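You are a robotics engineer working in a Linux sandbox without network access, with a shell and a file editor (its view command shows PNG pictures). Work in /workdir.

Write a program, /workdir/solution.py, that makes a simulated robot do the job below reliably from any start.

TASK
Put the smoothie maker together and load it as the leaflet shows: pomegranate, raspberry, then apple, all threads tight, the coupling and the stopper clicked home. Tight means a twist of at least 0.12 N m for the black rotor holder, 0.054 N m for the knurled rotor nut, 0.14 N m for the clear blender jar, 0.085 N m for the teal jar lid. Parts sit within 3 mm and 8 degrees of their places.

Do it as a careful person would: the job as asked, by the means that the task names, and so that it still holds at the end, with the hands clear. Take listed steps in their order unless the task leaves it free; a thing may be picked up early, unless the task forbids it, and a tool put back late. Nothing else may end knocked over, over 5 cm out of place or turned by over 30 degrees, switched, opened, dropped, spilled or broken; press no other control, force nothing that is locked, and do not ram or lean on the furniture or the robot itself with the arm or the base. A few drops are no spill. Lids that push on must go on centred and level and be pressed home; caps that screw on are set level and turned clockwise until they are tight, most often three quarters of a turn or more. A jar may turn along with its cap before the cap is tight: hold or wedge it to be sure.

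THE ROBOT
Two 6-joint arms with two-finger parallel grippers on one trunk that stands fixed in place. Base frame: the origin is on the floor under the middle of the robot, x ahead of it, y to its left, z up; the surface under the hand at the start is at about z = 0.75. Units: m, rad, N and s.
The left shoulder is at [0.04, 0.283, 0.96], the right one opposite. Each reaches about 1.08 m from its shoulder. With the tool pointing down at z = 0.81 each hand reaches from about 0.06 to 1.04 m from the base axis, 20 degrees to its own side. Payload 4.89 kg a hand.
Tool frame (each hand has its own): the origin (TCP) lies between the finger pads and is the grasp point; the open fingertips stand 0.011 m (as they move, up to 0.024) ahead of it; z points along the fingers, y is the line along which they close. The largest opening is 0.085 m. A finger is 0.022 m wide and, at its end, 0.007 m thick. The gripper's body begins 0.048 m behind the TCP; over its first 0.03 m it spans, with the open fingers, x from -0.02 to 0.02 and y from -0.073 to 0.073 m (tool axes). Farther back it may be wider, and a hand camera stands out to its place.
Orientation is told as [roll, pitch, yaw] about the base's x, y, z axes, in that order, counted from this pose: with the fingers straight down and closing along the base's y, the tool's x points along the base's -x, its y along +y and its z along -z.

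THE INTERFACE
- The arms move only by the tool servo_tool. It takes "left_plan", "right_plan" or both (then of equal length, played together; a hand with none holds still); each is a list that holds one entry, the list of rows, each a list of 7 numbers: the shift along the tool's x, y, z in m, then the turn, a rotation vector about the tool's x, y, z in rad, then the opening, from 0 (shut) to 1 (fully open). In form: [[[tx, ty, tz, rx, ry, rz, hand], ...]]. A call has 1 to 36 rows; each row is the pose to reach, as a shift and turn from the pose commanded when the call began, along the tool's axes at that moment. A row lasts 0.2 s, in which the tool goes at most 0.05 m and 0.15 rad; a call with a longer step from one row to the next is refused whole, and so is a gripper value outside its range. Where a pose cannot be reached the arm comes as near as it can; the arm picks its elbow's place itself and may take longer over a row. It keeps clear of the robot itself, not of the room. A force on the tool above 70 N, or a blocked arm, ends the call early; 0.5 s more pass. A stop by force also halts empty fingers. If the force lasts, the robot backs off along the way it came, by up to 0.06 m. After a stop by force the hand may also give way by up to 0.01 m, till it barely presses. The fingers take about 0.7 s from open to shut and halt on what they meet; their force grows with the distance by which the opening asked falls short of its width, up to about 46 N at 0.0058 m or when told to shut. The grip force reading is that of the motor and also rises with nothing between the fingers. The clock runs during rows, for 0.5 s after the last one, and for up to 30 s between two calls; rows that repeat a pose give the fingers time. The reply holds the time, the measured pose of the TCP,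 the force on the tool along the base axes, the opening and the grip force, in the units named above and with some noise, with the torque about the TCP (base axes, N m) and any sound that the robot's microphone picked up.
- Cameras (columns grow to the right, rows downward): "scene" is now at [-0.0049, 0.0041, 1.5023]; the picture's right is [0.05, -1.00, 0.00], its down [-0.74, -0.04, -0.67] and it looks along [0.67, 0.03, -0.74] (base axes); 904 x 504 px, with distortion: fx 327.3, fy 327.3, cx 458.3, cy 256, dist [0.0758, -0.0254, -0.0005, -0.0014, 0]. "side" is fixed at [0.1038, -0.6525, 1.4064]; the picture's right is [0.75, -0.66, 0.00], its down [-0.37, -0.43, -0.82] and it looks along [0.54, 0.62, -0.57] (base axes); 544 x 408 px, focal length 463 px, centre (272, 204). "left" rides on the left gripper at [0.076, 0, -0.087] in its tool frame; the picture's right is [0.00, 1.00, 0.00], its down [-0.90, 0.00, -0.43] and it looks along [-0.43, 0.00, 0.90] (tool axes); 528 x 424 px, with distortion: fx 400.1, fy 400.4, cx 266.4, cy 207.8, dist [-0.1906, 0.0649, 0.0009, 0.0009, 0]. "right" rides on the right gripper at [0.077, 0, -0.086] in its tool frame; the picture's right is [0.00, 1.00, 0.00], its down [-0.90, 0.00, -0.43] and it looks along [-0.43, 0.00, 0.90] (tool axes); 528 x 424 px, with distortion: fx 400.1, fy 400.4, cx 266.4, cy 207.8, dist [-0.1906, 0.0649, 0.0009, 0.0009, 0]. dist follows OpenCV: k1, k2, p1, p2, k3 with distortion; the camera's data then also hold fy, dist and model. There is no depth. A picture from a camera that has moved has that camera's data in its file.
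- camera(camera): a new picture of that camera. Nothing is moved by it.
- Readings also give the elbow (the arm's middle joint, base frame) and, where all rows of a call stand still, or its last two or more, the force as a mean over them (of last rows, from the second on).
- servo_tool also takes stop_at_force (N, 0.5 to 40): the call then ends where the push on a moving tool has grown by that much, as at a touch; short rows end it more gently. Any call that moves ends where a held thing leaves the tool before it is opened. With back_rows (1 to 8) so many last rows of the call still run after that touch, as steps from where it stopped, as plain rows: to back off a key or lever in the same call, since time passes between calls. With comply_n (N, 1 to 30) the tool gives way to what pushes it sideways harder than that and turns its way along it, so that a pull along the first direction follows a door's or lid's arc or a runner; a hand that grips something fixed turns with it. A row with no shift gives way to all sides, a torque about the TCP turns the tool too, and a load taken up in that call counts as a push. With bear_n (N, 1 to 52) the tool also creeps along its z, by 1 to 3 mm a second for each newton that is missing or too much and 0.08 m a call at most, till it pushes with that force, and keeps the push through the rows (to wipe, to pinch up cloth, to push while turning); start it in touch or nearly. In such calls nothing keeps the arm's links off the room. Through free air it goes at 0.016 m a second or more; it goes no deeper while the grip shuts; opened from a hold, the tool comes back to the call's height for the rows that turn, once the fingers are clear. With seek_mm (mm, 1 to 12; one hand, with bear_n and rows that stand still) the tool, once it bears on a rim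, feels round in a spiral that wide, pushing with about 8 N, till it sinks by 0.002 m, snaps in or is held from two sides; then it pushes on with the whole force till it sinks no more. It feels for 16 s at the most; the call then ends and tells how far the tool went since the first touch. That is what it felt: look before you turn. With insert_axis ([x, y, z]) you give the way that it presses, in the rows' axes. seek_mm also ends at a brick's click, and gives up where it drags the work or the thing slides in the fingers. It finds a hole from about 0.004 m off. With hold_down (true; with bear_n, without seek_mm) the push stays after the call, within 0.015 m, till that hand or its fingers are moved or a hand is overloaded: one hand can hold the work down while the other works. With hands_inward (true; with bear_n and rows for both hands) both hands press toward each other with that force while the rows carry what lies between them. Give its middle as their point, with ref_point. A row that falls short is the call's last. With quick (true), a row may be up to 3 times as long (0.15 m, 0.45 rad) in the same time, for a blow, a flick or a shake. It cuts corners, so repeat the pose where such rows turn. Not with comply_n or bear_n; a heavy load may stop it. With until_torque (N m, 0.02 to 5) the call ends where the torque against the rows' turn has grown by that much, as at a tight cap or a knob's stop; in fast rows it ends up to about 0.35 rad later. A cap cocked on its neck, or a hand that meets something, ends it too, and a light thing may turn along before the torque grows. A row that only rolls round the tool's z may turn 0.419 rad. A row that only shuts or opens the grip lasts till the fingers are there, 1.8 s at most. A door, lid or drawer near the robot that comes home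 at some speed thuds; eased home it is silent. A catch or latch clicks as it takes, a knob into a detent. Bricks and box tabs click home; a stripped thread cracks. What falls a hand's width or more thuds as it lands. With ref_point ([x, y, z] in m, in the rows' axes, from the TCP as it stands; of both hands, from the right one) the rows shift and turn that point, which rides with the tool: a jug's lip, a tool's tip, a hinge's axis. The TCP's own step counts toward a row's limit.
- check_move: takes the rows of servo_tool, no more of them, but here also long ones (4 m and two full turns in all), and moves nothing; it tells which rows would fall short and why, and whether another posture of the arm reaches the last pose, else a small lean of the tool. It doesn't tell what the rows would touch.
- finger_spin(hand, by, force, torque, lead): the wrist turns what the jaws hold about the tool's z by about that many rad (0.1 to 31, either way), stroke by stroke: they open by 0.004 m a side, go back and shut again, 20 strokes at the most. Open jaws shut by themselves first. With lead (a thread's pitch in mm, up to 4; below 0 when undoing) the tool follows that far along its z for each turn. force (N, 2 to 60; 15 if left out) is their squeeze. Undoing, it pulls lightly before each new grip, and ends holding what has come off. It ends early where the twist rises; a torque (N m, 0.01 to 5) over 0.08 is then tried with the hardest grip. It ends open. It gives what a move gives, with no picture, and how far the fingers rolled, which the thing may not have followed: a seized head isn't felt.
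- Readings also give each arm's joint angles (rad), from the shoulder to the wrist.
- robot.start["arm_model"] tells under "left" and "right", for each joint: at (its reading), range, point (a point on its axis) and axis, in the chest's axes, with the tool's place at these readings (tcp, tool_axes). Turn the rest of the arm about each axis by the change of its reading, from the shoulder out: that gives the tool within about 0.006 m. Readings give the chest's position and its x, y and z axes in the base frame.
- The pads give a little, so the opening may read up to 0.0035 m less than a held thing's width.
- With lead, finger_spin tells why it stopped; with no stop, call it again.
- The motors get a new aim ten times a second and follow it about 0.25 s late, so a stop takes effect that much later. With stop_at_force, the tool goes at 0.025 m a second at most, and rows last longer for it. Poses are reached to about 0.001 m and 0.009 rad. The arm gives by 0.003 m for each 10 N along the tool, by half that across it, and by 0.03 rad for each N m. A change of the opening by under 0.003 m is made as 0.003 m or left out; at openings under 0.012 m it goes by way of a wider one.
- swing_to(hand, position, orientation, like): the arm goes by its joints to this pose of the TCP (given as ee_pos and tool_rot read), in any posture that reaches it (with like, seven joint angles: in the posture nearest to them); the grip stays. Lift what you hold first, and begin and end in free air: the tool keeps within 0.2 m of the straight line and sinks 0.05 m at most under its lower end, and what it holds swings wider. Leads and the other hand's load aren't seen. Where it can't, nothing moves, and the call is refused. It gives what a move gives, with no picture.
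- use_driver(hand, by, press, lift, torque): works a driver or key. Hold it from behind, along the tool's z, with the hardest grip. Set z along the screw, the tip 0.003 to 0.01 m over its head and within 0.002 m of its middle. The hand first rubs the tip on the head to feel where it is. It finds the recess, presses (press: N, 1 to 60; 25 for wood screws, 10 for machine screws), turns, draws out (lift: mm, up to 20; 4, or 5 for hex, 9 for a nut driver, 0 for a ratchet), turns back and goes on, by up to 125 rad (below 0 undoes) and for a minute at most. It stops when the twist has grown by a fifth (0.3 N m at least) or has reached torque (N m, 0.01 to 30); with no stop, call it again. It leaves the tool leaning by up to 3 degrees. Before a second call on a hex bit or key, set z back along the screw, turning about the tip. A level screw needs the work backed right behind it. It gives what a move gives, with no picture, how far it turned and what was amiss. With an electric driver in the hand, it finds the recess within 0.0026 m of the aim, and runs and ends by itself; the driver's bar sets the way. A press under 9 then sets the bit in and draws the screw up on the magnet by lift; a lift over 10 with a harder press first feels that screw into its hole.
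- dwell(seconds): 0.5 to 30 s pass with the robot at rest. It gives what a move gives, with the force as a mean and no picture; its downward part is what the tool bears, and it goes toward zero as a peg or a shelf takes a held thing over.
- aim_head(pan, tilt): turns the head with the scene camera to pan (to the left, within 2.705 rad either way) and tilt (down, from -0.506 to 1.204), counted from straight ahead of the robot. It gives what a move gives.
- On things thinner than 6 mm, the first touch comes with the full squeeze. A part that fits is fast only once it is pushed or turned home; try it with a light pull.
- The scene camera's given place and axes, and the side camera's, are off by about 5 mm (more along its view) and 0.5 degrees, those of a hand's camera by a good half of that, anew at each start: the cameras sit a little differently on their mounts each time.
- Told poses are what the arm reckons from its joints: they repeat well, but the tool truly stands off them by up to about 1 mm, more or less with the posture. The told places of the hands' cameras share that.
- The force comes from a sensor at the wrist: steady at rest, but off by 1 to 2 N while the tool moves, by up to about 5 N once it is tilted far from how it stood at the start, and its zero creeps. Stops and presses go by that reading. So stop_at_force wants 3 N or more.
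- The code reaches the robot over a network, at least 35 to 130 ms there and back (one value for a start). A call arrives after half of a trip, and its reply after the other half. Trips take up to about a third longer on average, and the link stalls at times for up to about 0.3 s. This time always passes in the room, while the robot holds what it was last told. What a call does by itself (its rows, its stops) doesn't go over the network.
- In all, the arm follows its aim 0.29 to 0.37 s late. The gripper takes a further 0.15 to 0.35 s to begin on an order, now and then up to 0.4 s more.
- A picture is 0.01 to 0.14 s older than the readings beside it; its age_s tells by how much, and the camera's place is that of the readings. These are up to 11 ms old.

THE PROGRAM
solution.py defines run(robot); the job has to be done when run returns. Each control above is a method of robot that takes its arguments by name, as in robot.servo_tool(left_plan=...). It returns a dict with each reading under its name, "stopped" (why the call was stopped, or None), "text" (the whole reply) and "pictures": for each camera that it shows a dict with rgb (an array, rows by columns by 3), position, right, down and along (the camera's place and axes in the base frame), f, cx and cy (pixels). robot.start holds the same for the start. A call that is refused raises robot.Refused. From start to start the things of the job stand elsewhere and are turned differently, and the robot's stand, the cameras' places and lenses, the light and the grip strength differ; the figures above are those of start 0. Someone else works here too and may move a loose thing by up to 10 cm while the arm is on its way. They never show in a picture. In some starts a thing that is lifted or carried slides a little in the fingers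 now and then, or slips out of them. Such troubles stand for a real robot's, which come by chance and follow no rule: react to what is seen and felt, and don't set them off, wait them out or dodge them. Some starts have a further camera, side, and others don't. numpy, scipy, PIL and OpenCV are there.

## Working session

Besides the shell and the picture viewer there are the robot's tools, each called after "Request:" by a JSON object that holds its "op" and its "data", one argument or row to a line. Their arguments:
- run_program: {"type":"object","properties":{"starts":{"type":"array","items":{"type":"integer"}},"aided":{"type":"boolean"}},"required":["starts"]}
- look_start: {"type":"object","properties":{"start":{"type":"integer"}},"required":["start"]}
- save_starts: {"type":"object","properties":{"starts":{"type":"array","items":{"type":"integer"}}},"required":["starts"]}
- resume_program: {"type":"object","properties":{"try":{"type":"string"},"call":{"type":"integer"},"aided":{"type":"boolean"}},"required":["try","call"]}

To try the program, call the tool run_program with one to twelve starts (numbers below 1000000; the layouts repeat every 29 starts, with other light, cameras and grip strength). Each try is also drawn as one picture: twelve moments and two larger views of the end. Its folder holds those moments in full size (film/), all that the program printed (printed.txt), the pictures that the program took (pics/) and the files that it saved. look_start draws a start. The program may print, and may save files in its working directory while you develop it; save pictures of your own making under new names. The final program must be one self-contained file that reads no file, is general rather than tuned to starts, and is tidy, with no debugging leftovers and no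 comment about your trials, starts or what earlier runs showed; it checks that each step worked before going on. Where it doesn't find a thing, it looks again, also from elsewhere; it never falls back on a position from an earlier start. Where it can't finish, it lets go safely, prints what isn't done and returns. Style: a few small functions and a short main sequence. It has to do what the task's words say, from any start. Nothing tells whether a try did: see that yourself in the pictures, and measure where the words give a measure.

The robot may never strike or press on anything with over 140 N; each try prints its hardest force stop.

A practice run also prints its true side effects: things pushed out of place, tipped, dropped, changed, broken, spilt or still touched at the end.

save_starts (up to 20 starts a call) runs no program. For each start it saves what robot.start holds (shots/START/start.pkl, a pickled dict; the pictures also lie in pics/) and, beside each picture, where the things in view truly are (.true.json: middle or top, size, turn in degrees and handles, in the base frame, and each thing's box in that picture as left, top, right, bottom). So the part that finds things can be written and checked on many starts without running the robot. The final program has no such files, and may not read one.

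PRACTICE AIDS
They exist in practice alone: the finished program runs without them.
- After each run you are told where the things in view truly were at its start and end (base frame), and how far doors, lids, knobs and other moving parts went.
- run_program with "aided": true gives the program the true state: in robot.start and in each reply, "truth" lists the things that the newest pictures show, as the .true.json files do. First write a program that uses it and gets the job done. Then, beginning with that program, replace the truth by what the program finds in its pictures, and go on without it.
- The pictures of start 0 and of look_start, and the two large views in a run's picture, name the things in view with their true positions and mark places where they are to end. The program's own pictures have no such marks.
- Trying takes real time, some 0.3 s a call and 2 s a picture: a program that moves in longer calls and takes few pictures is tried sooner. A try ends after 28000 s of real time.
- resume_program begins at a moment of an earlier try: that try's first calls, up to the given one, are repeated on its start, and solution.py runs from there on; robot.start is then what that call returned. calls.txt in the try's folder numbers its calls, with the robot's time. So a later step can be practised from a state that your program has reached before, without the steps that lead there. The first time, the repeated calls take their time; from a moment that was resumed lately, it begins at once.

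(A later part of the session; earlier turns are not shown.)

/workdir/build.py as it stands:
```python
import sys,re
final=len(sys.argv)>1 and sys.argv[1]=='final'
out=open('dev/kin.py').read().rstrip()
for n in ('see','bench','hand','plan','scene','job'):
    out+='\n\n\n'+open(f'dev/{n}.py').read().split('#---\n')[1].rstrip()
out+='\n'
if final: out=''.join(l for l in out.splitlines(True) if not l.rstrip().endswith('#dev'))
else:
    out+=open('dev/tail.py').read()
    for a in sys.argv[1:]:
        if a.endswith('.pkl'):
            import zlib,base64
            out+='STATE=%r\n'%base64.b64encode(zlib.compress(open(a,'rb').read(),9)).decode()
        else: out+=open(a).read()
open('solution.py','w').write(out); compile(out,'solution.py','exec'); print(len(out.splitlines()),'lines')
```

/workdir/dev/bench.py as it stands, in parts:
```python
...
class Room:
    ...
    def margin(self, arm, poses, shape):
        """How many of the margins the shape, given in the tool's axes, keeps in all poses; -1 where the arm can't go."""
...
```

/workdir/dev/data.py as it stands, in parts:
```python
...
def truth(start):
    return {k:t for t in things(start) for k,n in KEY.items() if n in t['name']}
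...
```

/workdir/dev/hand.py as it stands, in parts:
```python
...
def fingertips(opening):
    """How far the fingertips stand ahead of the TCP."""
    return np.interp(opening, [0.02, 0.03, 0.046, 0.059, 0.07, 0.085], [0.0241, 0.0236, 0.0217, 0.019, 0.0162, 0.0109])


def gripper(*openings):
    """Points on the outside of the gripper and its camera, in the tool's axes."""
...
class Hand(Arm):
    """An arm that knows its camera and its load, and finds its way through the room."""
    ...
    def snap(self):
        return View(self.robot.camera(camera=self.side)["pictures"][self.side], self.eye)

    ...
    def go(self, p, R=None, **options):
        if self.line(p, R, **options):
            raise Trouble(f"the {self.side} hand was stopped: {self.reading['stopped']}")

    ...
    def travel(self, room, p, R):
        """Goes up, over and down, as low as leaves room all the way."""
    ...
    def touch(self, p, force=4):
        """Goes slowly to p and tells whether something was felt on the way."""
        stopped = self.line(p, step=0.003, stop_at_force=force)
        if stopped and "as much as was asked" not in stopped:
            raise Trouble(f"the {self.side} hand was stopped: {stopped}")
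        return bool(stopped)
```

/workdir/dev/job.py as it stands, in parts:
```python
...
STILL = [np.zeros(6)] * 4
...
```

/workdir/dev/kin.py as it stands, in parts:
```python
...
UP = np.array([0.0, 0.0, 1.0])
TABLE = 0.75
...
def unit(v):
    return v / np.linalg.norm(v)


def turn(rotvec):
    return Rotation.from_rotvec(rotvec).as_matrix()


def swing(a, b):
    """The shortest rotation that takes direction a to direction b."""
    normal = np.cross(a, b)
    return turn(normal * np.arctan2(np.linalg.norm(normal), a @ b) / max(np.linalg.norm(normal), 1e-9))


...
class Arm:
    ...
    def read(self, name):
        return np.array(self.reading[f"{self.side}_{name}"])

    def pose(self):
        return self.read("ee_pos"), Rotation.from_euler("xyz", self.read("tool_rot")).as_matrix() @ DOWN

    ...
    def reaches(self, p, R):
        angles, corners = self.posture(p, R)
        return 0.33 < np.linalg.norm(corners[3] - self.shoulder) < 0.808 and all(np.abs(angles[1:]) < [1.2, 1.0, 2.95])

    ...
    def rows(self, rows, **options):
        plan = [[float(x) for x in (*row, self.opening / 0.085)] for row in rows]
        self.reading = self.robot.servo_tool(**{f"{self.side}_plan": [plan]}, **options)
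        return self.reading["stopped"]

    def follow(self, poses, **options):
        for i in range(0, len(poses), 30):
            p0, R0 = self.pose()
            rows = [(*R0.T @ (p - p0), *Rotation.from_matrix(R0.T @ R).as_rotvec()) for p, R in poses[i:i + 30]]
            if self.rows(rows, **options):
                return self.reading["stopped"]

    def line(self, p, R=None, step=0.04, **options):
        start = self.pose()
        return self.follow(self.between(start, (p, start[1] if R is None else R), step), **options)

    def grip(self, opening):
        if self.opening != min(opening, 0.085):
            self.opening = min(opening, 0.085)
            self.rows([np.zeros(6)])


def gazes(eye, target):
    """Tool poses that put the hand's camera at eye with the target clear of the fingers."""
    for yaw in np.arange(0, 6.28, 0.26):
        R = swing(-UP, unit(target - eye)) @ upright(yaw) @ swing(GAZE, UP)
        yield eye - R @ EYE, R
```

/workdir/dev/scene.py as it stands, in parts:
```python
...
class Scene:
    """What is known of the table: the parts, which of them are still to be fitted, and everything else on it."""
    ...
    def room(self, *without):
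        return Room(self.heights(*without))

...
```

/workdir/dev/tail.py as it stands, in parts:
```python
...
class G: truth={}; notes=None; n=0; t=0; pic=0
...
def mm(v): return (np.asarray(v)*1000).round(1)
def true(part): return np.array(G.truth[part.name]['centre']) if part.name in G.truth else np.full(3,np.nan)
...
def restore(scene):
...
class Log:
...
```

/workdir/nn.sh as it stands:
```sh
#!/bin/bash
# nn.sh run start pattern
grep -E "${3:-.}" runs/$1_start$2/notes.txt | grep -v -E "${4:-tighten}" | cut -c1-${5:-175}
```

```bash
cd /workdir; ./nn.sh 045 0 'seek' xx 120; ./nn.sh 045 7 'seek' xx 120; ls runs/045_start3/*.pkl runs/045_start10/*.pkl; sed -n 236,253p runs/045_start3/log.txt | cut -c1-130; cat > dev/x2.py <<'E'

def tell(hand,tag):
    hand.snap(); t=G.truth['ring']; print(tag,t['centre'],'tilt',t['tilt'],'w',hand.read('gripper_width'))
def press(hand,part,w,push):
    hand.grip(w); p=np.append(part.middle[:2],TABLE+0.0955+fingertips(w)); hand.line(p+UP*0.02); hand.touch(p-UP*0.004)
    a=hand.pose()[0][2]-p[2]; hand.rows(STILL*3,bear_n=push); b=hand.pose()[0][2]-p[2]; print('press',w,push,mm(a),mm(b),hand.read('gripper_width'),hand.read('ft_force'),mm(hand.pose()[0]-p))
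    hand.grip(0.064); hand.line(p+UP*0.035,step=0.02); tell(hand,' ->')
def run(robot):
    robot=Log(robot); scene=Scene([Hand(robot,s) for s in ('left','right')]); restore(scene)
    hand=scene.hands[0]; hand.opening=0.068; part=scene.parts['ring']; part.middle=hand.pose()[0]
    tell(hand,'start')
    for k in range(4):
        press(hand,part,0.0512,12)
        hand.line(hand.pose()[0],turn(UP*np.pi/4)@hand.pose()[1])
E
python3 build.py dev/x2.py $(ls runs/045_start3/scene*.pkl | sort -V | sed -n 3p)
```

```text
[155 t338 p39] seek foot 0.0704 [-0.2,-0.1] stopped in row 4 (right hand): it sank and bears again, or is held fro
[187 t391 p44] seek foot 0.0687 [0.7,0.4] stopped in row 4 (right hand): it sank and bears again, or is held fro
[272 t547 p54] seek foot 0.1041 [2.4,1.6] stopped in row 4 (right hand): it sank and bears again, or is held fro
[302 t604 p60] seek foot 0.1188 [2.3,0.2] stopped in row 4 (right hand): it sank and bears again, or is held fro
[419 t900 p65] seek foot 0.1018 [3.9,2.2] None
[560 t1151 p88] seek foot 0.2153 [-4.4,-0.3] None
[203 t428 p47] seek foot 0.0706 [1.2,0.4] stopped in row 4 (right hand): it sank and bears again, or is held fro
[322 t635 p62] seek foot 0.1043 [-1.7,0.2] stopped in row 4 (left hand): it sank and bears again, or is held from
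[357 t698 p68] seek foot 0.1184 [0.5,-2.1] stopped in row 4 (right hand): it sank and bears again, or is held fro
[473 t987 p73] seek foot 0.1020 [0.8,4.7] None
[613 t1232 p96] seek foot 0.2151 [2.0,6.0] None
[664 t1329 p101] seek foot 0.2249 [0.8,0.9] stopped in row 4 (right hand): it sank and bears again, or is held fro
runs/045_start10/scene157.pkl
runs/045_start10/scene193.pkl
runs/045_start10/scene240.pkl
runs/045_start10/scene285.pkl
runs/045_start10/scene328.pkl
runs/045_start3/scene138.pkl
runs/045_start3/scene172.pkl
runs/045_start3/scene215.pkl
runs/045_start3/scene257.pkl
runs/045_start3/scene319.pkl
236 camera camera=left 
237 servo_  t484.4 n4 g0 L [0.7453,-0.0181,0.8977] [-0.002,0.004,2.227] F[0.0,-0.5,0.0] T[0.04,0.0,0.01] w0.0061 
238 servo_ stop_at_force=4 t486.9 n9 g0 L [0.7447,-0.0168,0.8776] [-0.002,0.004,2.227] F[0.6,-0.6,1.2] T[0.02,0.02,0.01] w0.0061 [
239 servo_  t488.3 n1 g17 L [0.7447,-0.0168,0.8777] [-0.002,0.004,2.227] F[-0.3,-0.7,0.6] T[0.06,-0.02,0.03] w0.0169 
240 servo_  t489.7 n3 g17 L [0.7447,-0.0168,0.9272] [-0.002,0.006,2.227] F[0.2,-0.3,-0.1] T[0.01,0.05,0.01] w0.0169 
241 servo_  t491.5 n1 g74 L [0.7445,-0.0167,0.9276] [0.0,0.004,2.227] F[0.4,-0.5,-0.1] T[0.04,0.08,0.02] w0.0749 
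242 servo_  t494.8 n13 g74 L [0.7665,-0.0002,0.9274] [0.007,-0.002,0.655] F[0.5,-1.0,0.1] T[0.12,0.06,0.04] w0.0749 
243 servo_ stop_at_force=6 t500.6 n25 g74 L [0.765,-0.0011,0.8524] [0.007,-0.002,0.655] F[0.9,-0.8,0.1] T[0.1,0.14,0.04] w0.0749 
244 servo_  t502.7 n1 g0 L [0.7657,-0.0013,0.8525] [0.007,0.0,0.655] F[0.7,-0.5,-0.1] T[0.03,0.13,0.05] w0.0583 
245 servo_  t504.2 n1 g68 L [0.7657,-0.0013,0.8525] [0.007,0.0,0.655] F[0.7,-0.3,-0.4] T[0.02,0.11,0.06] w0.0684 
246 servo_  t505.8 n4 g68 L [0.7659,-0.0012,0.9275] [0.007,0.0,0.655] F[0.4,-0.6,-0.3] T[0.06,0.06,0.02] w0.0684 
247 servo_  t507.0 n1 g74 L [0.7659,-0.0012,0.9276] [0.007,0.0,0.655] F[0.6,-0.6,0.0] T[0.07,0.09,0.03] w0.0745 
248 servo_  t510.4 n13 g74 L [0.7657,-0.0011,0.927] [0.002,0.0,-0.918] F[0.5,-0.5,-0.7] T[0.06,0.05,0.02] w0.0745 
249 servo_ stop_at_force=6 t516.1 n25 g74 L [0.7653,-0.0021,0.8531] [0.002,0.0,-0.917] F[0.6,-0.6,0.7] T[0.07,0.11,0.04] w0.0745 
250 servo_  t518.2 n1 g0 L [0.7665,-0.0009,0.854] [0.006,-0.002,-0.916] F[3.5,0.9,2.1] T[0.3,0.14,0.0] w0.0583 
251 servo_  t519.5 n1 g68 L [0.7657,-0.002,0.853] [0.006,-0.002,-0.916] F[0.1,-0.4,0.1] T[0.04,0.03,0.03] w0.0684 
252 servo_  t521.1 n4 g68 L [0.7662,-0.0006,0.9273] [0.006,-0.004,-0.916] F[0.5,-0.9,-0.4] T[0.11,0.07,-0.01] w0.0684 
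253 servo_  t522.5 n1 g54 L [0.7663,-0.0006,0.9274] [0.006,-0.004,-0.916] F[0.5,-0.8,-0.4] T[0.09,0.06,0.0] w0.0544 
1179 lines
```

Request:
{"op": "resume_program", "data": {
  "try": "045_start3",
  "call": 252,
  "aided": true
}}

```text
start 3: the program ran to its end; ended at 576 s after 35 calls; force stops 0; side effects: none; picture: runs/046_start3/film.png
truly, at the start (base frame, m): white motor base middle [0.767, -0.001, 0.788], turned -91.0 degrees; pink sealing ring middle [0.815, 0.223, 0.768], turned -99.0 degrees; steel rotor middle [0.905, 0.21, 0.771], turned -99.0 degrees; frozen pomegranate puck middle [0.903, -0.233, 0.763], turned 11.0 degrees; frozen raspberry puck middle [0.599, -0.038, 0.763], turned -103.0 degrees; frozen apple puck middle [0.754, -0.153, 0.77], turned -109.0 degrees; orange drive coupling middle [0.735, 0.198, 0.757], turned -37.0 degrees; black rotor holder middle [0.527, 0.159, 0.777], turned -57.0 degrees; knurled rotor nut middle [0.857, 0.135, 0.756], turned 39.0 degrees; clear blender jar middle [0.907, 0.035, 0.779], turned -94.0 degrees; teal jar lid middle [0.643, 0.104, 0.76], turned -128.0 degrees; white stopper middle [0.767, 0.12, 0.759], turned 159.0 degrees; red bottle cap middle [0.68, -0.295, 0.758], turned -90.0 degrees; pink bottle cap middle [0.68, -0.365, 0.758], turned -90.0 degrees; pink bottle cap middle [0.745, -0.295, 0.758], turned -90.0 degrees; small drying board middle [0.857, 0.217, 0.76], turned -99.0 degrees
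truly, at the end (base frame, m): white motor base middle [0.767, -0.001, 0.788], turned -91.0 degrees; pink sealing ring middle [0.767, 0.0, 0.843], turned 8.0 degrees; steel rotor middle [0.903, 0.21, 0.771], turned -98.0 degrees; frozen pomegranate puck middle [0.903, -0.233, 0.763], turned 11.0 degrees; frozen raspberry puck middle [0.599, -0.038, 0.763], turned -103.0 degrees; frozen apple puck middle [0.62, -0.221, 0.763], turned -109.0 degrees; orange drive coupling middle [0.767, -0.001, 0.823], turned 75.0 degrees; black rotor holder middle [0.767, -0.001, 0.844], turned -179.0 degrees; knurled rotor nut middle [0.857, 0.135, 0.756], turned 39.0 degrees; clear blender jar middle [0.601, 0.239, 0.811], turned 147.0 degrees; teal jar lid middle [0.643, 0.104, 0.76], turned -128.0 degrees; white stopper middle [0.767, 0.12, 0.759], turned 159.0 degrees; long white plate middle [0.8, -0.13, 0.753], turned -90.0 degrees; small drying board middle [0.857, 0.217, 0.76], turned -99.0 degrees; smoothie maker leaflet middle [1.065, -0.096, 0.883], turned -91.0 degrees; pomegranate shot bottle middle [0.82, -0.295, 0.79], turned -90.0 degrees
start [0.766, -0.001, 0.85] tilt 13 w 0.0684
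press 0.0512 12 10.2 5.5 0.0529 [ 3.5  2.9 12.1] [1.9 0.5 5.5]
 -> [0.766, 0.0, 0.851] tilt 15 w 0.0641
press 0.0512 12 10.7 7.6 0.0515 [ 0.9 -0.2 12.1] [ 1.1 -0.7  7.6]
 -> [0.766, -0.001, 0.85] tilt 14 w 0.0641
press 0.0512 12 10.0 8.0 0.0515 [ 0.8 -2.3 12.1] [ 0.7 -1.2  8. ]
 -> [0.766, -0.001, 0.85] tilt 15 w 0.0641
press 0.0512 12 11.2 -1.3 0.0515 [-0.5  0.6 12.1] [-0.3 -0.4 -1.3]
 -> [0.767, 0.0, 0.843] tilt 0 w 0.0641
```

```bash
cd /workdir; cat > dev/x2.py <<'E'

def tell(hand,tag):
    hand.snap(); t=G.truth['ring']; print(tag,t['centre'],'tilt',t['tilt'],'w',hand.read('gripper_width'),'base',G.truth['base']['centre'])
def press(hand,part,w,push):
    hand.grip(w); p=np.append(part.middle[:2],TABLE+0.0955+fingertips(w)); hand.line(p+UP*0.02); hand.touch(p-UP*0.004)
    a=hand.pose()[0][2]-p[2]; hand.rows(STILL*2,bear_n=push); b=hand.pose()[0][2]-p[2]
    if b>0.005: hand.rows(STILL,bear_n=push,seek_mm=3)
    print('press',w,push,mm(a),mm(b),hand.read('gripper_width'),hand.read('ft_force'),mm(hand.pose()[0]-p),str(hand.reading['stopped'])[28:60])
    hand.grip(0.064); hand.line(p+UP*0.035,step=0.02); tell(hand,' ->')
def run(robot):
    robot=Log(robot); scene=Scene([Hand(robot,s) for s in ('left','right')]); restore(scene)
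    hand=scene.hands[0]; hand.opening=0.068; part=scene.parts['ring']; part.middle=hand.pose()[0]
    for k in range(3):
        press(hand,part,0.0512,16)
        hand.line(hand.pose()[0],turn(UP*np.pi/3)@hand.pose()[1])
E
python3 build.py dev/x2.py runs/045_start3/scene215.pkl
```

```text
1180 lines
```

Request:
{"op": "resume_program", "data": {
  "try": "045_start3",
  "call": 252,
  "aided": true
}}

```text
start 3: the program ran to its end; ended at 583 s after 28 calls; force stops 0; side effects: none; picture: runs/047_start3/film.png
truly, at the start (base frame, m): white motor base middle [0.767, -0.001, 0.788], turned -91.0 degrees; pink sealing ring middle [0.815, 0.223, 0.768], turned -99.0 degrees; steel rotor middle [0.905, 0.21, 0.771], turned -99.0 degrees; frozen pomegranate puck middle [0.903, -0.233, 0.763], turned 11.0 degrees; frozen raspberry puck middle [0.599, -0.038, 0.763], turned -103.0 degrees; frozen apple puck middle [0.754, -0.153, 0.77], turned -109.0 degrees; orange drive coupling middle [0.735, 0.198, 0.757], turned -37.0 degrees; black rotor holder middle [0.527, 0.159, 0.777], turned -57.0 degrees; knurled rotor nut middle [0.857, 0.135, 0.756], turned 39.0 degrees; clear blender jar middle [0.907, 0.035, 0.779], turned -94.0 degrees; teal jar lid middle [0.643, 0.104, 0.76], turned -128.0 degrees; white stopper middle [0.767, 0.12, 0.759], turned 159.0 degrees; red bottle cap middle [0.68, -0.295, 0.758], turned -90.0 degrees; pink bottle cap middle [0.68, -0.365, 0.758], turned -90.0 degrees; pink bottle cap middle [0.745, -0.295, 0.758], turned -90.0 degrees; small drying board middle [0.857, 0.217, 0.76], turned -99.0 degrees
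truly, at the end (base frame, m): white motor base middle [0.767, -0.001, 0.788], turned -91.0 degrees; pink sealing ring middle [0.766, -0.001, 0.85], turned 3.0 degrees; steel rotor middle [0.903, 0.21, 0.771], turned -98.0 degrees; frozen pomegranate puck middle [0.903, -0.233, 0.763], turned 11.0 degrees; frozen raspberry puck middle [0.599, -0.038, 0.763], turned -103.0 degrees; frozen apple puck middle [0.62, -0.221, 0.763], turned -109.0 degrees; black rotor holder middle [0.767, -0.001, 0.844], turned -179.0 degrees; knurled rotor nut middle [0.857, 0.135, 0.756], turned 39.0 degrees; clear blender jar middle [0.601, 0.239, 0.811], turned 147.0 degrees; teal jar lid middle [0.643, 0.104, 0.76], turned -128.0 degrees; white stopper middle [0.767, 0.12, 0.759], turned 159.0 degrees; long white plate middle [0.8, -0.13, 0.753], turned -90.0 degrees; small drying board middle [0.857, 0.217, 0.76], turned -99.0 degrees; smoothie maker leaflet middle [1.065, -0.096, 0.883], turned -91.0 degrees; pomegranate shot bottle middle [0.82, -0.295, 0.79], turned -90.0 degrees; pink bottle cap middle [0.745, -0.295, 0.758], turned -90.0 degrees
press 0.0512 16 10.2 2.5 0.0533 [ 3.2  3.  14. ] [1.7 0.5 2.5] 
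 -> [0.766, -0.001, 0.85] tilt 14 w 0.0641 base [0.767, -0.001, 0.788]
press 0.0512 16 8.7 7.5 0.0515 [ 1.1 -2.8  8.1] [-1.5  0.8  7.2] 
 -> [0.766, -0.001, 0.85] tilt 14 w 0.0644 base [0.767, -0.001, 0.788]
press 0.0512 16 11.9 9.2 0.0529 [ 1.2 -0.7  1.5] [ 0.4 -4.3  3.4] : it sank and bears again, or is
 -> [0.766, -0.001, 0.85] tilt 15 w 0.0644 base [0.767, -0.001, 0.788]
```

```bash
cd /workdir; cat > dev/x2.py <<'E'

def run(robot):
    robot=Log(robot); scene=Scene([Hand(robot,s) for s in ('left','right')]); restore(scene)
    hand=scene.hands[0]; hand.opening=0.068; c=np.append(hand.pose()[0][:2],0.85); hand.grip(0.085); hand.line(hand.pose()[0]+UP*0.06)
    for az,el in ((2.6,0.55),(1.7,0.55),(3.5,0.55),(2.6,1.45)):
        eye=c+0.155*np.array([np.cos(az)*np.cos(el),np.sin(az)*np.cos(el),np.sin(el)])
        poses=[q for q in gazes(eye,c) if hand.reaches(*q) and scene.room().margin(hand,[q],gripper(0.085))>2]
        print(az,len(poses))
        if poses: hand.travel(scene.room(),*max(poses,key=lambda q:q[0][2])); hand.snap()
E
python3 build.py dev/x2.py runs/045_start3/scene215.pkl
```

```text
1174 lines
```

Request:
{"op": "resume_program", "data": {
  "try": "045_start3",
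  "call": 252,
  "aided": true
}}

```text
start 3: the program ran to its end; ended at 551 s after 16 calls; force stops 0; side effects: none; picture: runs/048_start3/film.png
truly, at the start (base frame, m): white motor base middle [0.767, -0.001, 0.788], turned -91.0 degrees; pink sealing ring middle [0.815, 0.223, 0.768], turned -99.0 degrees; steel rotor middle [0.905, 0.21, 0.771], turned -99.0 degrees; frozen pomegranate puck middle [0.903, -0.233, 0.763], turned 11.0 degrees; frozen raspberry puck middle [0.599, -0.038, 0.763], turned -103.0 degrees; frozen apple puck middle [0.754, -0.153, 0.77], turned -109.0 degrees; orange drive coupling middle [0.735, 0.198, 0.757], turned -37.0 degrees; black rotor holder middle [0.527, 0.159, 0.777], turned -57.0 degrees; knurled rotor nut middle [0.857, 0.135, 0.756], turned 39.0 degrees; clear blender jar middle [0.907, 0.035, 0.779], turned -94.0 degrees; teal jar lid middle [0.643, 0.104, 0.76], turned -128.0 degrees; white stopper middle [0.767, 0.12, 0.759], turned 159.0 degrees; red bottle cap middle [0.68, -0.295, 0.758], turned -90.0 degrees; pink bottle cap middle [0.68, -0.365, 0.758], turned -90.0 degrees; pink bottle cap middle [0.745, -0.295, 0.758], turned -90.0 degrees; small drying board middle [0.857, 0.217, 0.76], turned -99.0 degrees
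truly, at the end (base frame, m): white motor base middle [0.767, -0.001, 0.788], turned -91.0 degrees; pink sealing ring middle [0.766, -0.001, 0.85], turned 3.0 degrees; steel rotor middle [0.903, 0.21, 0.771], turned -98.0 degrees; frozen pomegranate puck middle [0.903, -0.233, 0.763], turned 11.0 degrees; frozen raspberry puck middle [0.599, -0.038, 0.763], turned -103.0 degrees; frozen apple puck middle [0.62, -0.221, 0.763], turned -109.0 degrees; black rotor holder middle [0.767, -0.001, 0.844], turned -179.0 degrees; knurled rotor nut middle [0.857, 0.135, 0.756], turned 39.0 degrees; clear blender jar middle [0.601, 0.239, 0.811], turned 147.0 degrees; teal jar lid middle [0.643, 0.104, 0.76], turned -128.0 degrees; white stopper middle [0.767, 0.12, 0.759], turned 159.0 degrees; long white plate middle [0.8, -0.13, 0.753], turned -90.0 degrees; small drying board middle [0.857, 0.217, 0.76], turned -99.0 degrees; smoothie maker leaflet middle [1.065, -0.096, 0.883], turned -91.0 degrees; pomegranate shot bottle middle [0.82, -0.295, 0.79], turned -90.0 degrees; raspberry shot bottle middle [0.89, -0.295, 0.79], turned -90.0 degrees
2.6 14
1.7 13
3.5 15
2.6 19
```

```bash
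cd /workdir; python3 - <<'E'
import cv2,glob,numpy as np
L=sorted(f for f in glob.glob('runs/048_start3/pics/*.png') if '000' not in f)[-4:]
cv2.imwrite('v/a.png',np.hstack([cv2.resize(cv2.imread(f)[40:260,154:374],None,fx=1.8,fy=1.8,interpolation=cv2.INTER_CUBIC) for f in L]))
E
```

```text
(no output)
```

View /workdir/v/a.png

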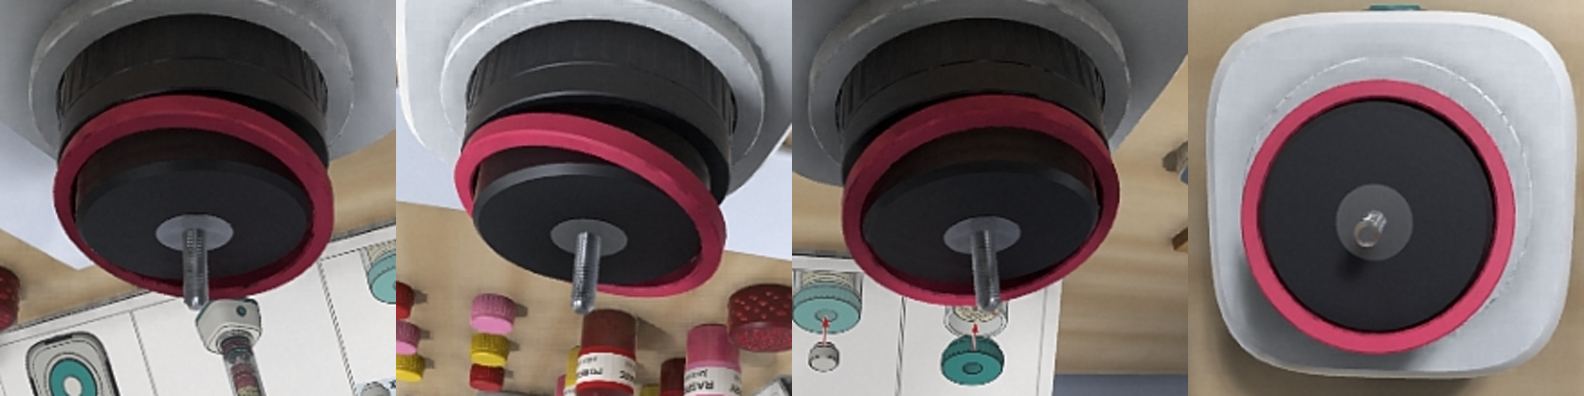

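```bash
cd /workdir; cat > dev/x2.py <<'E'

def tell(hand,tag):
    hand.snap(); t=G.truth['ring']; print(tag,mm(np.array(t['centre'])-G.truth['base']['centre']+UP*(0.788-0.8565)),'tilt',t['tilt'],'w',hand.read('gripper_width'),'base',G.truth['base']['centre'][:2],'F',hand.read('ft_force'))
def hook(hand,p,R,tell):
    far=unit(R@hand.offset*[1,1,0]); pivot=p+R@hand.offset+far*0.0255+UP*(0.0995-0.0025)
    def tipped(a,shift):
        Q=turn(np.cross(UP,far)*a); return pivot+Q@(p+UP*0.0995-pivot)+shift,Q@R
    hand.go(*tipped(0.2,far*0.004+UP*0.022)); hand.go(*tipped(0.2,far*0.004),step=0.005); tell(hand,' down')
    f=hand.touch(tipped(0.2,-far*0.004)[0]); shift=(hand.pose()[0]-tipped(0.2,0)[0])*[1,1,0]; tell(hand,f' pulled {f} {mm(shift)}')
    hand.follow([tipped(a,shift) for a in np.arange(0.18,0.07,-0.02)]); tell(hand,' level')
    f=hand.touch(hand.pose()[0]-UP*0.006); tell(hand,f' touch {f}')
def run(robot):
    robot=Log(robot); scene=Scene([Hand(robot,s) for s in ('left','right')]); restore(scene)
    hand=scene.hands[0]; hand.opening=0; part=hand.load=scene.parts['ring']; q,R=hand.pose(); R=swing(R[:,2],-UP)@R
    hand.snap(); hand.offset=np.array([0,np.copysign(0.0264,(true(part)-q)@R[:,1]),0.0231]); c=np.append(true(scene.base)[:2],TABLE+0.0025); p=c-R@hand.offset; print(mm(q-p),mm(R.T@(true(part)-q)))
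    for ex,ey in EXP:
        e=R[:,0]*ex/1000+R[:,1]*ey/1000; print('err',ex,ey); hand.line(hand.pose()[0]+UP*0.02,step=0.005); hand.snap(); p=np.append(true(scene.base)[:2],TABLE+0.0025)-R@hand.offset
        hook(hand,p+e,R,tell)
    hand.grip(0.017); hand.load=None; tell(hand,'open'); hand.line(hand.pose()[0]+UP*0.04,step=0.01); tell(hand,'up')
EXP=[(0,0),(2,0),(-2,2),(-2,-2)]
E
python3 build.py dev/x2.py runs/045_start3/scene215.pkl
```

```text
1185 lines
```

Request:
{"op": "resume_program", "data": {
  "try": "045_start3",
  "call": 237,
  "aided": true
}}

```text
start 3: the program ran to its end; ended at 530 s after 51 calls; force stops 0; side effects: none; picture: runs/049_start3/film.png
truly, at the start (base frame, m): white motor base middle [0.767, -0.001, 0.788], turned -91.0 degrees; pink sealing ring middle [0.815, 0.223, 0.768], turned -99.0 degrees; steel rotor middle [0.905, 0.21, 0.771], turned -99.0 degrees; frozen pomegranate puck middle [0.903, -0.233, 0.763], turned 11.0 degrees; frozen raspberry puck middle [0.599, -0.038, 0.763], turned -103.0 degrees; frozen apple puck middle [0.754, -0.153, 0.77], turned -109.0 degrees; orange drive coupling middle [0.735, 0.198, 0.757], turned -37.0 degrees; black rotor holder middle [0.527, 0.159, 0.777], turned -57.0 degrees; knurled rotor nut middle [0.857, 0.135, 0.756], turned 39.0 degrees; clear blender jar middle [0.907, 0.035, 0.779], turned -94.0 degrees; teal jar lid middle [0.643, 0.104, 0.76], turned -128.0 degrees; white stopper middle [0.767, 0.12, 0.759], turned 159.0 degrees; red bottle cap middle [0.68, -0.295, 0.758], turned -90.0 degrees; pink bottle cap middle [0.68, -0.365, 0.758], turned -90.0 degrees; pink bottle cap middle [0.745, -0.295, 0.758], turned -90.0 degrees; small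 drying board middle [0.857, 0.217, 0.76], turned -99.0 degrees
truly, at the end (base frame, m): white motor base middle [0.767, -0.001, 0.788], turned -91.0 degrees; pink sealing ring middle [0.745, -0.031, 0.839], turned 30.0 degrees; steel rotor middle [0.903, 0.21, 0.771], turned -98.0 degrees; frozen pomegranate puck middle [0.903, -0.233, 0.763], turned 11.0 degrees; frozen raspberry puck middle [0.599, -0.038, 0.763], turned -103.0 degrees; frozen apple puck middle [0.62, -0.221, 0.763], turned -109.0 degrees; orange drive coupling middle [0.767, -0.001, 0.823], turned 75.0 degrees; black rotor holder middle [0.767, -0.001, 0.844], turned -178.0 degrees; knurled rotor nut middle [0.857, 0.135, 0.756], turned 39.0 degrees; clear blender jar middle [0.601, 0.239, 0.811], turned 147.0 degrees; teal jar lid middle [0.643, 0.104, 0.76], turned -128.0 degrees; white stopper middle [0.767, 0.12, 0.759], turned 159.0 degrees; long white plate middle [0.8, -0.13, 0.753], turned -90.0 degrees; small drying board middle [0.857, 0.217, 0.76], turned -99.0 degrees; pomegranate shot bottle middle [0.82, -0.295, 0.79], turned -90.0 degrees; pink bottle cap middle [0.745, -0.295, 0.758], turned -90.0 degrees
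[ -0.8  -0.9 122.2] [ -0.  -26.2  22.8]
err 0 0
 down [4.  3.  0.5] tilt 11 w 0.0061 base [0.767, -0.001] F [ 0.7 -0.7  0.3]
 pulled True [-0.3 -0.1 -0. ] [0.  0.  0.5] tilt 11 w 0.0061 base [0.767, -0.001] F [ 1.9  0.  -0.4]
 level [ 0.   0.  -1.5] tilt 4 w 0.0061 base [0.767, -0.001] F [2.6 1.4 0.2]
 touch True [ 0.   0.  -3.5] tilt 4 w 0.0061 base [0.767, -0.001] F [0.7 0.1 1. ]
err 2 0
 down [ 5.   1.  -0.5] tilt 11 w 0.0061 base [0.767, -0.001] F [ 1.1 -0.4 -0.1]
 pulled True [-1.   1.1  0. ] [1.  0.  1.5] tilt 11 w 0.0061 base [0.767, -0.001] F [ 1.7  0.  -0.5]
 level [ 1.  -1.  -0.5] tilt 2 w 0.0061 base [0.767, -0.001] F [1.9 2.  4. ]
 touch True [-23.  -25.   -7.5] tilt 24 w 0.0 base [0.767, -0.001] F [ 0.  -0.7 -0.6]
err -2 2
 down [-20.  -22.  -15.5] tilt 52 w 0.0 base [0.767, -0.001] F [ 0.7 -0.5  1.9]
 pulled False [-3.4 -2.8 -0. ] [-20.  -22.  -15.5] tilt 52 w 0.0 base [0.767, -0.001] F [ 1.  -0.4  0. ]
 level [-20.  -22.  -15.5] tilt 52 w 0.0 base [0.767, -0.001] F [ 0.9 -0.2  0.1]
 touch False [-22.  -28.   -6.5] tilt 18 w 0.0 base [0.767, -0.001] F [ 0.8 -0.5  0.2]
err -2 -2
 down [-19.  -23.  -15.5] tilt 49 w 0.0 base [0.767, -0.001] F [0.6 0.9 4.5]
 pulled True [1.2 0.1 0. ] [-21.  -27.  -12.5] tilt 38 w 0.0 base [0.767, -0.001] F [ 0.9 -0.8  0.4]
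 level [-25.  -31.    0.5] tilt 0 w 0.0 base [0.767, -0.001] F [3.4 1.3 7. ]
 touch True [-25.  -32.    0.5] tilt 0 w 0.0 base [0.767, -0.001] F [ 0.9 -0.4  1.6]
open [-25.  -32.    0.5] tilt 0 w 0.0169 base [0.767, -0.001] F [-2.1 -2.1  2.4]
up [-22.  -30.  -17.5] tilt 47 w 0.0169 base [0.767, -0.001] F [ 0.3 -0.1 -0.2]
```

```bash
cd /workdir; ls; ls dev; wc -l dev/*.py; cat build.py
```

```text
body.py
build.py
dev
lay.py
lib0.py
mont.py
nn.sh
pic.py
pics
runs
shots
solution.py
start0
v
bench.py
colstat.py
data.py
hand.py
job.py
kin.py
ld.py
plan.py
scene.py
see.py
t1.py
t10.py
t2.py
t3.py
t4.py
t5.py
t6.py
t7.py
t8.py
t9.py
tail.py
x1.py
x2.py
   65 dev/bench.py
   23 dev/colstat.py
   17 dev/data.py
   99 dev/hand.py
  330 dev/job.py
  107 dev/kin.py
   14 dev/ld.py
  103 dev/plan.py
  138 dev/scene.py
  268 dev/see.py
   13 dev/t1.py
    9 dev/t10.py
   19 dev/t2.py
   16 dev/t3.py
   27 dev/t4.py
   17 dev/t5.py
   24 dev/t6.py
   22 dev/t7.py
   14 dev/t8.py
   32 dev/t9.py
   54 dev/tail.py
   33 dev/x1.py
   20 dev/x2.py
 1464 total
import sys,re
final=len(sys.argv)>1 and sys.argv[1]=='final'
out=open('dev/kin.py').read().rstrip()
for n in ('see','bench','hand','plan','scene','job'):
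    out+='\n\n\n'+open(f'dev/{n}.py').read().split('#---\n')[1].rstrip()
out+='\n'
if final: out=''.join(l for l in out.splitlines(True) if not l.rstrip().endswith('#dev'))
else:
    out+=open('dev/tail.py').read()
    for a in sys.argv[1:]:
        if a.endswith('.pkl'):
            import zlib,base64
            out+='STATE=%r\n'%base64.b64encode(zlib.compress(open(a,'rb').read(),9)).decode()
        else: out+=open(a).read()
open('solution.py','w').write(out); compile(out,'solution.py','exec'); print(len(out.splitlines()),'lines')
```

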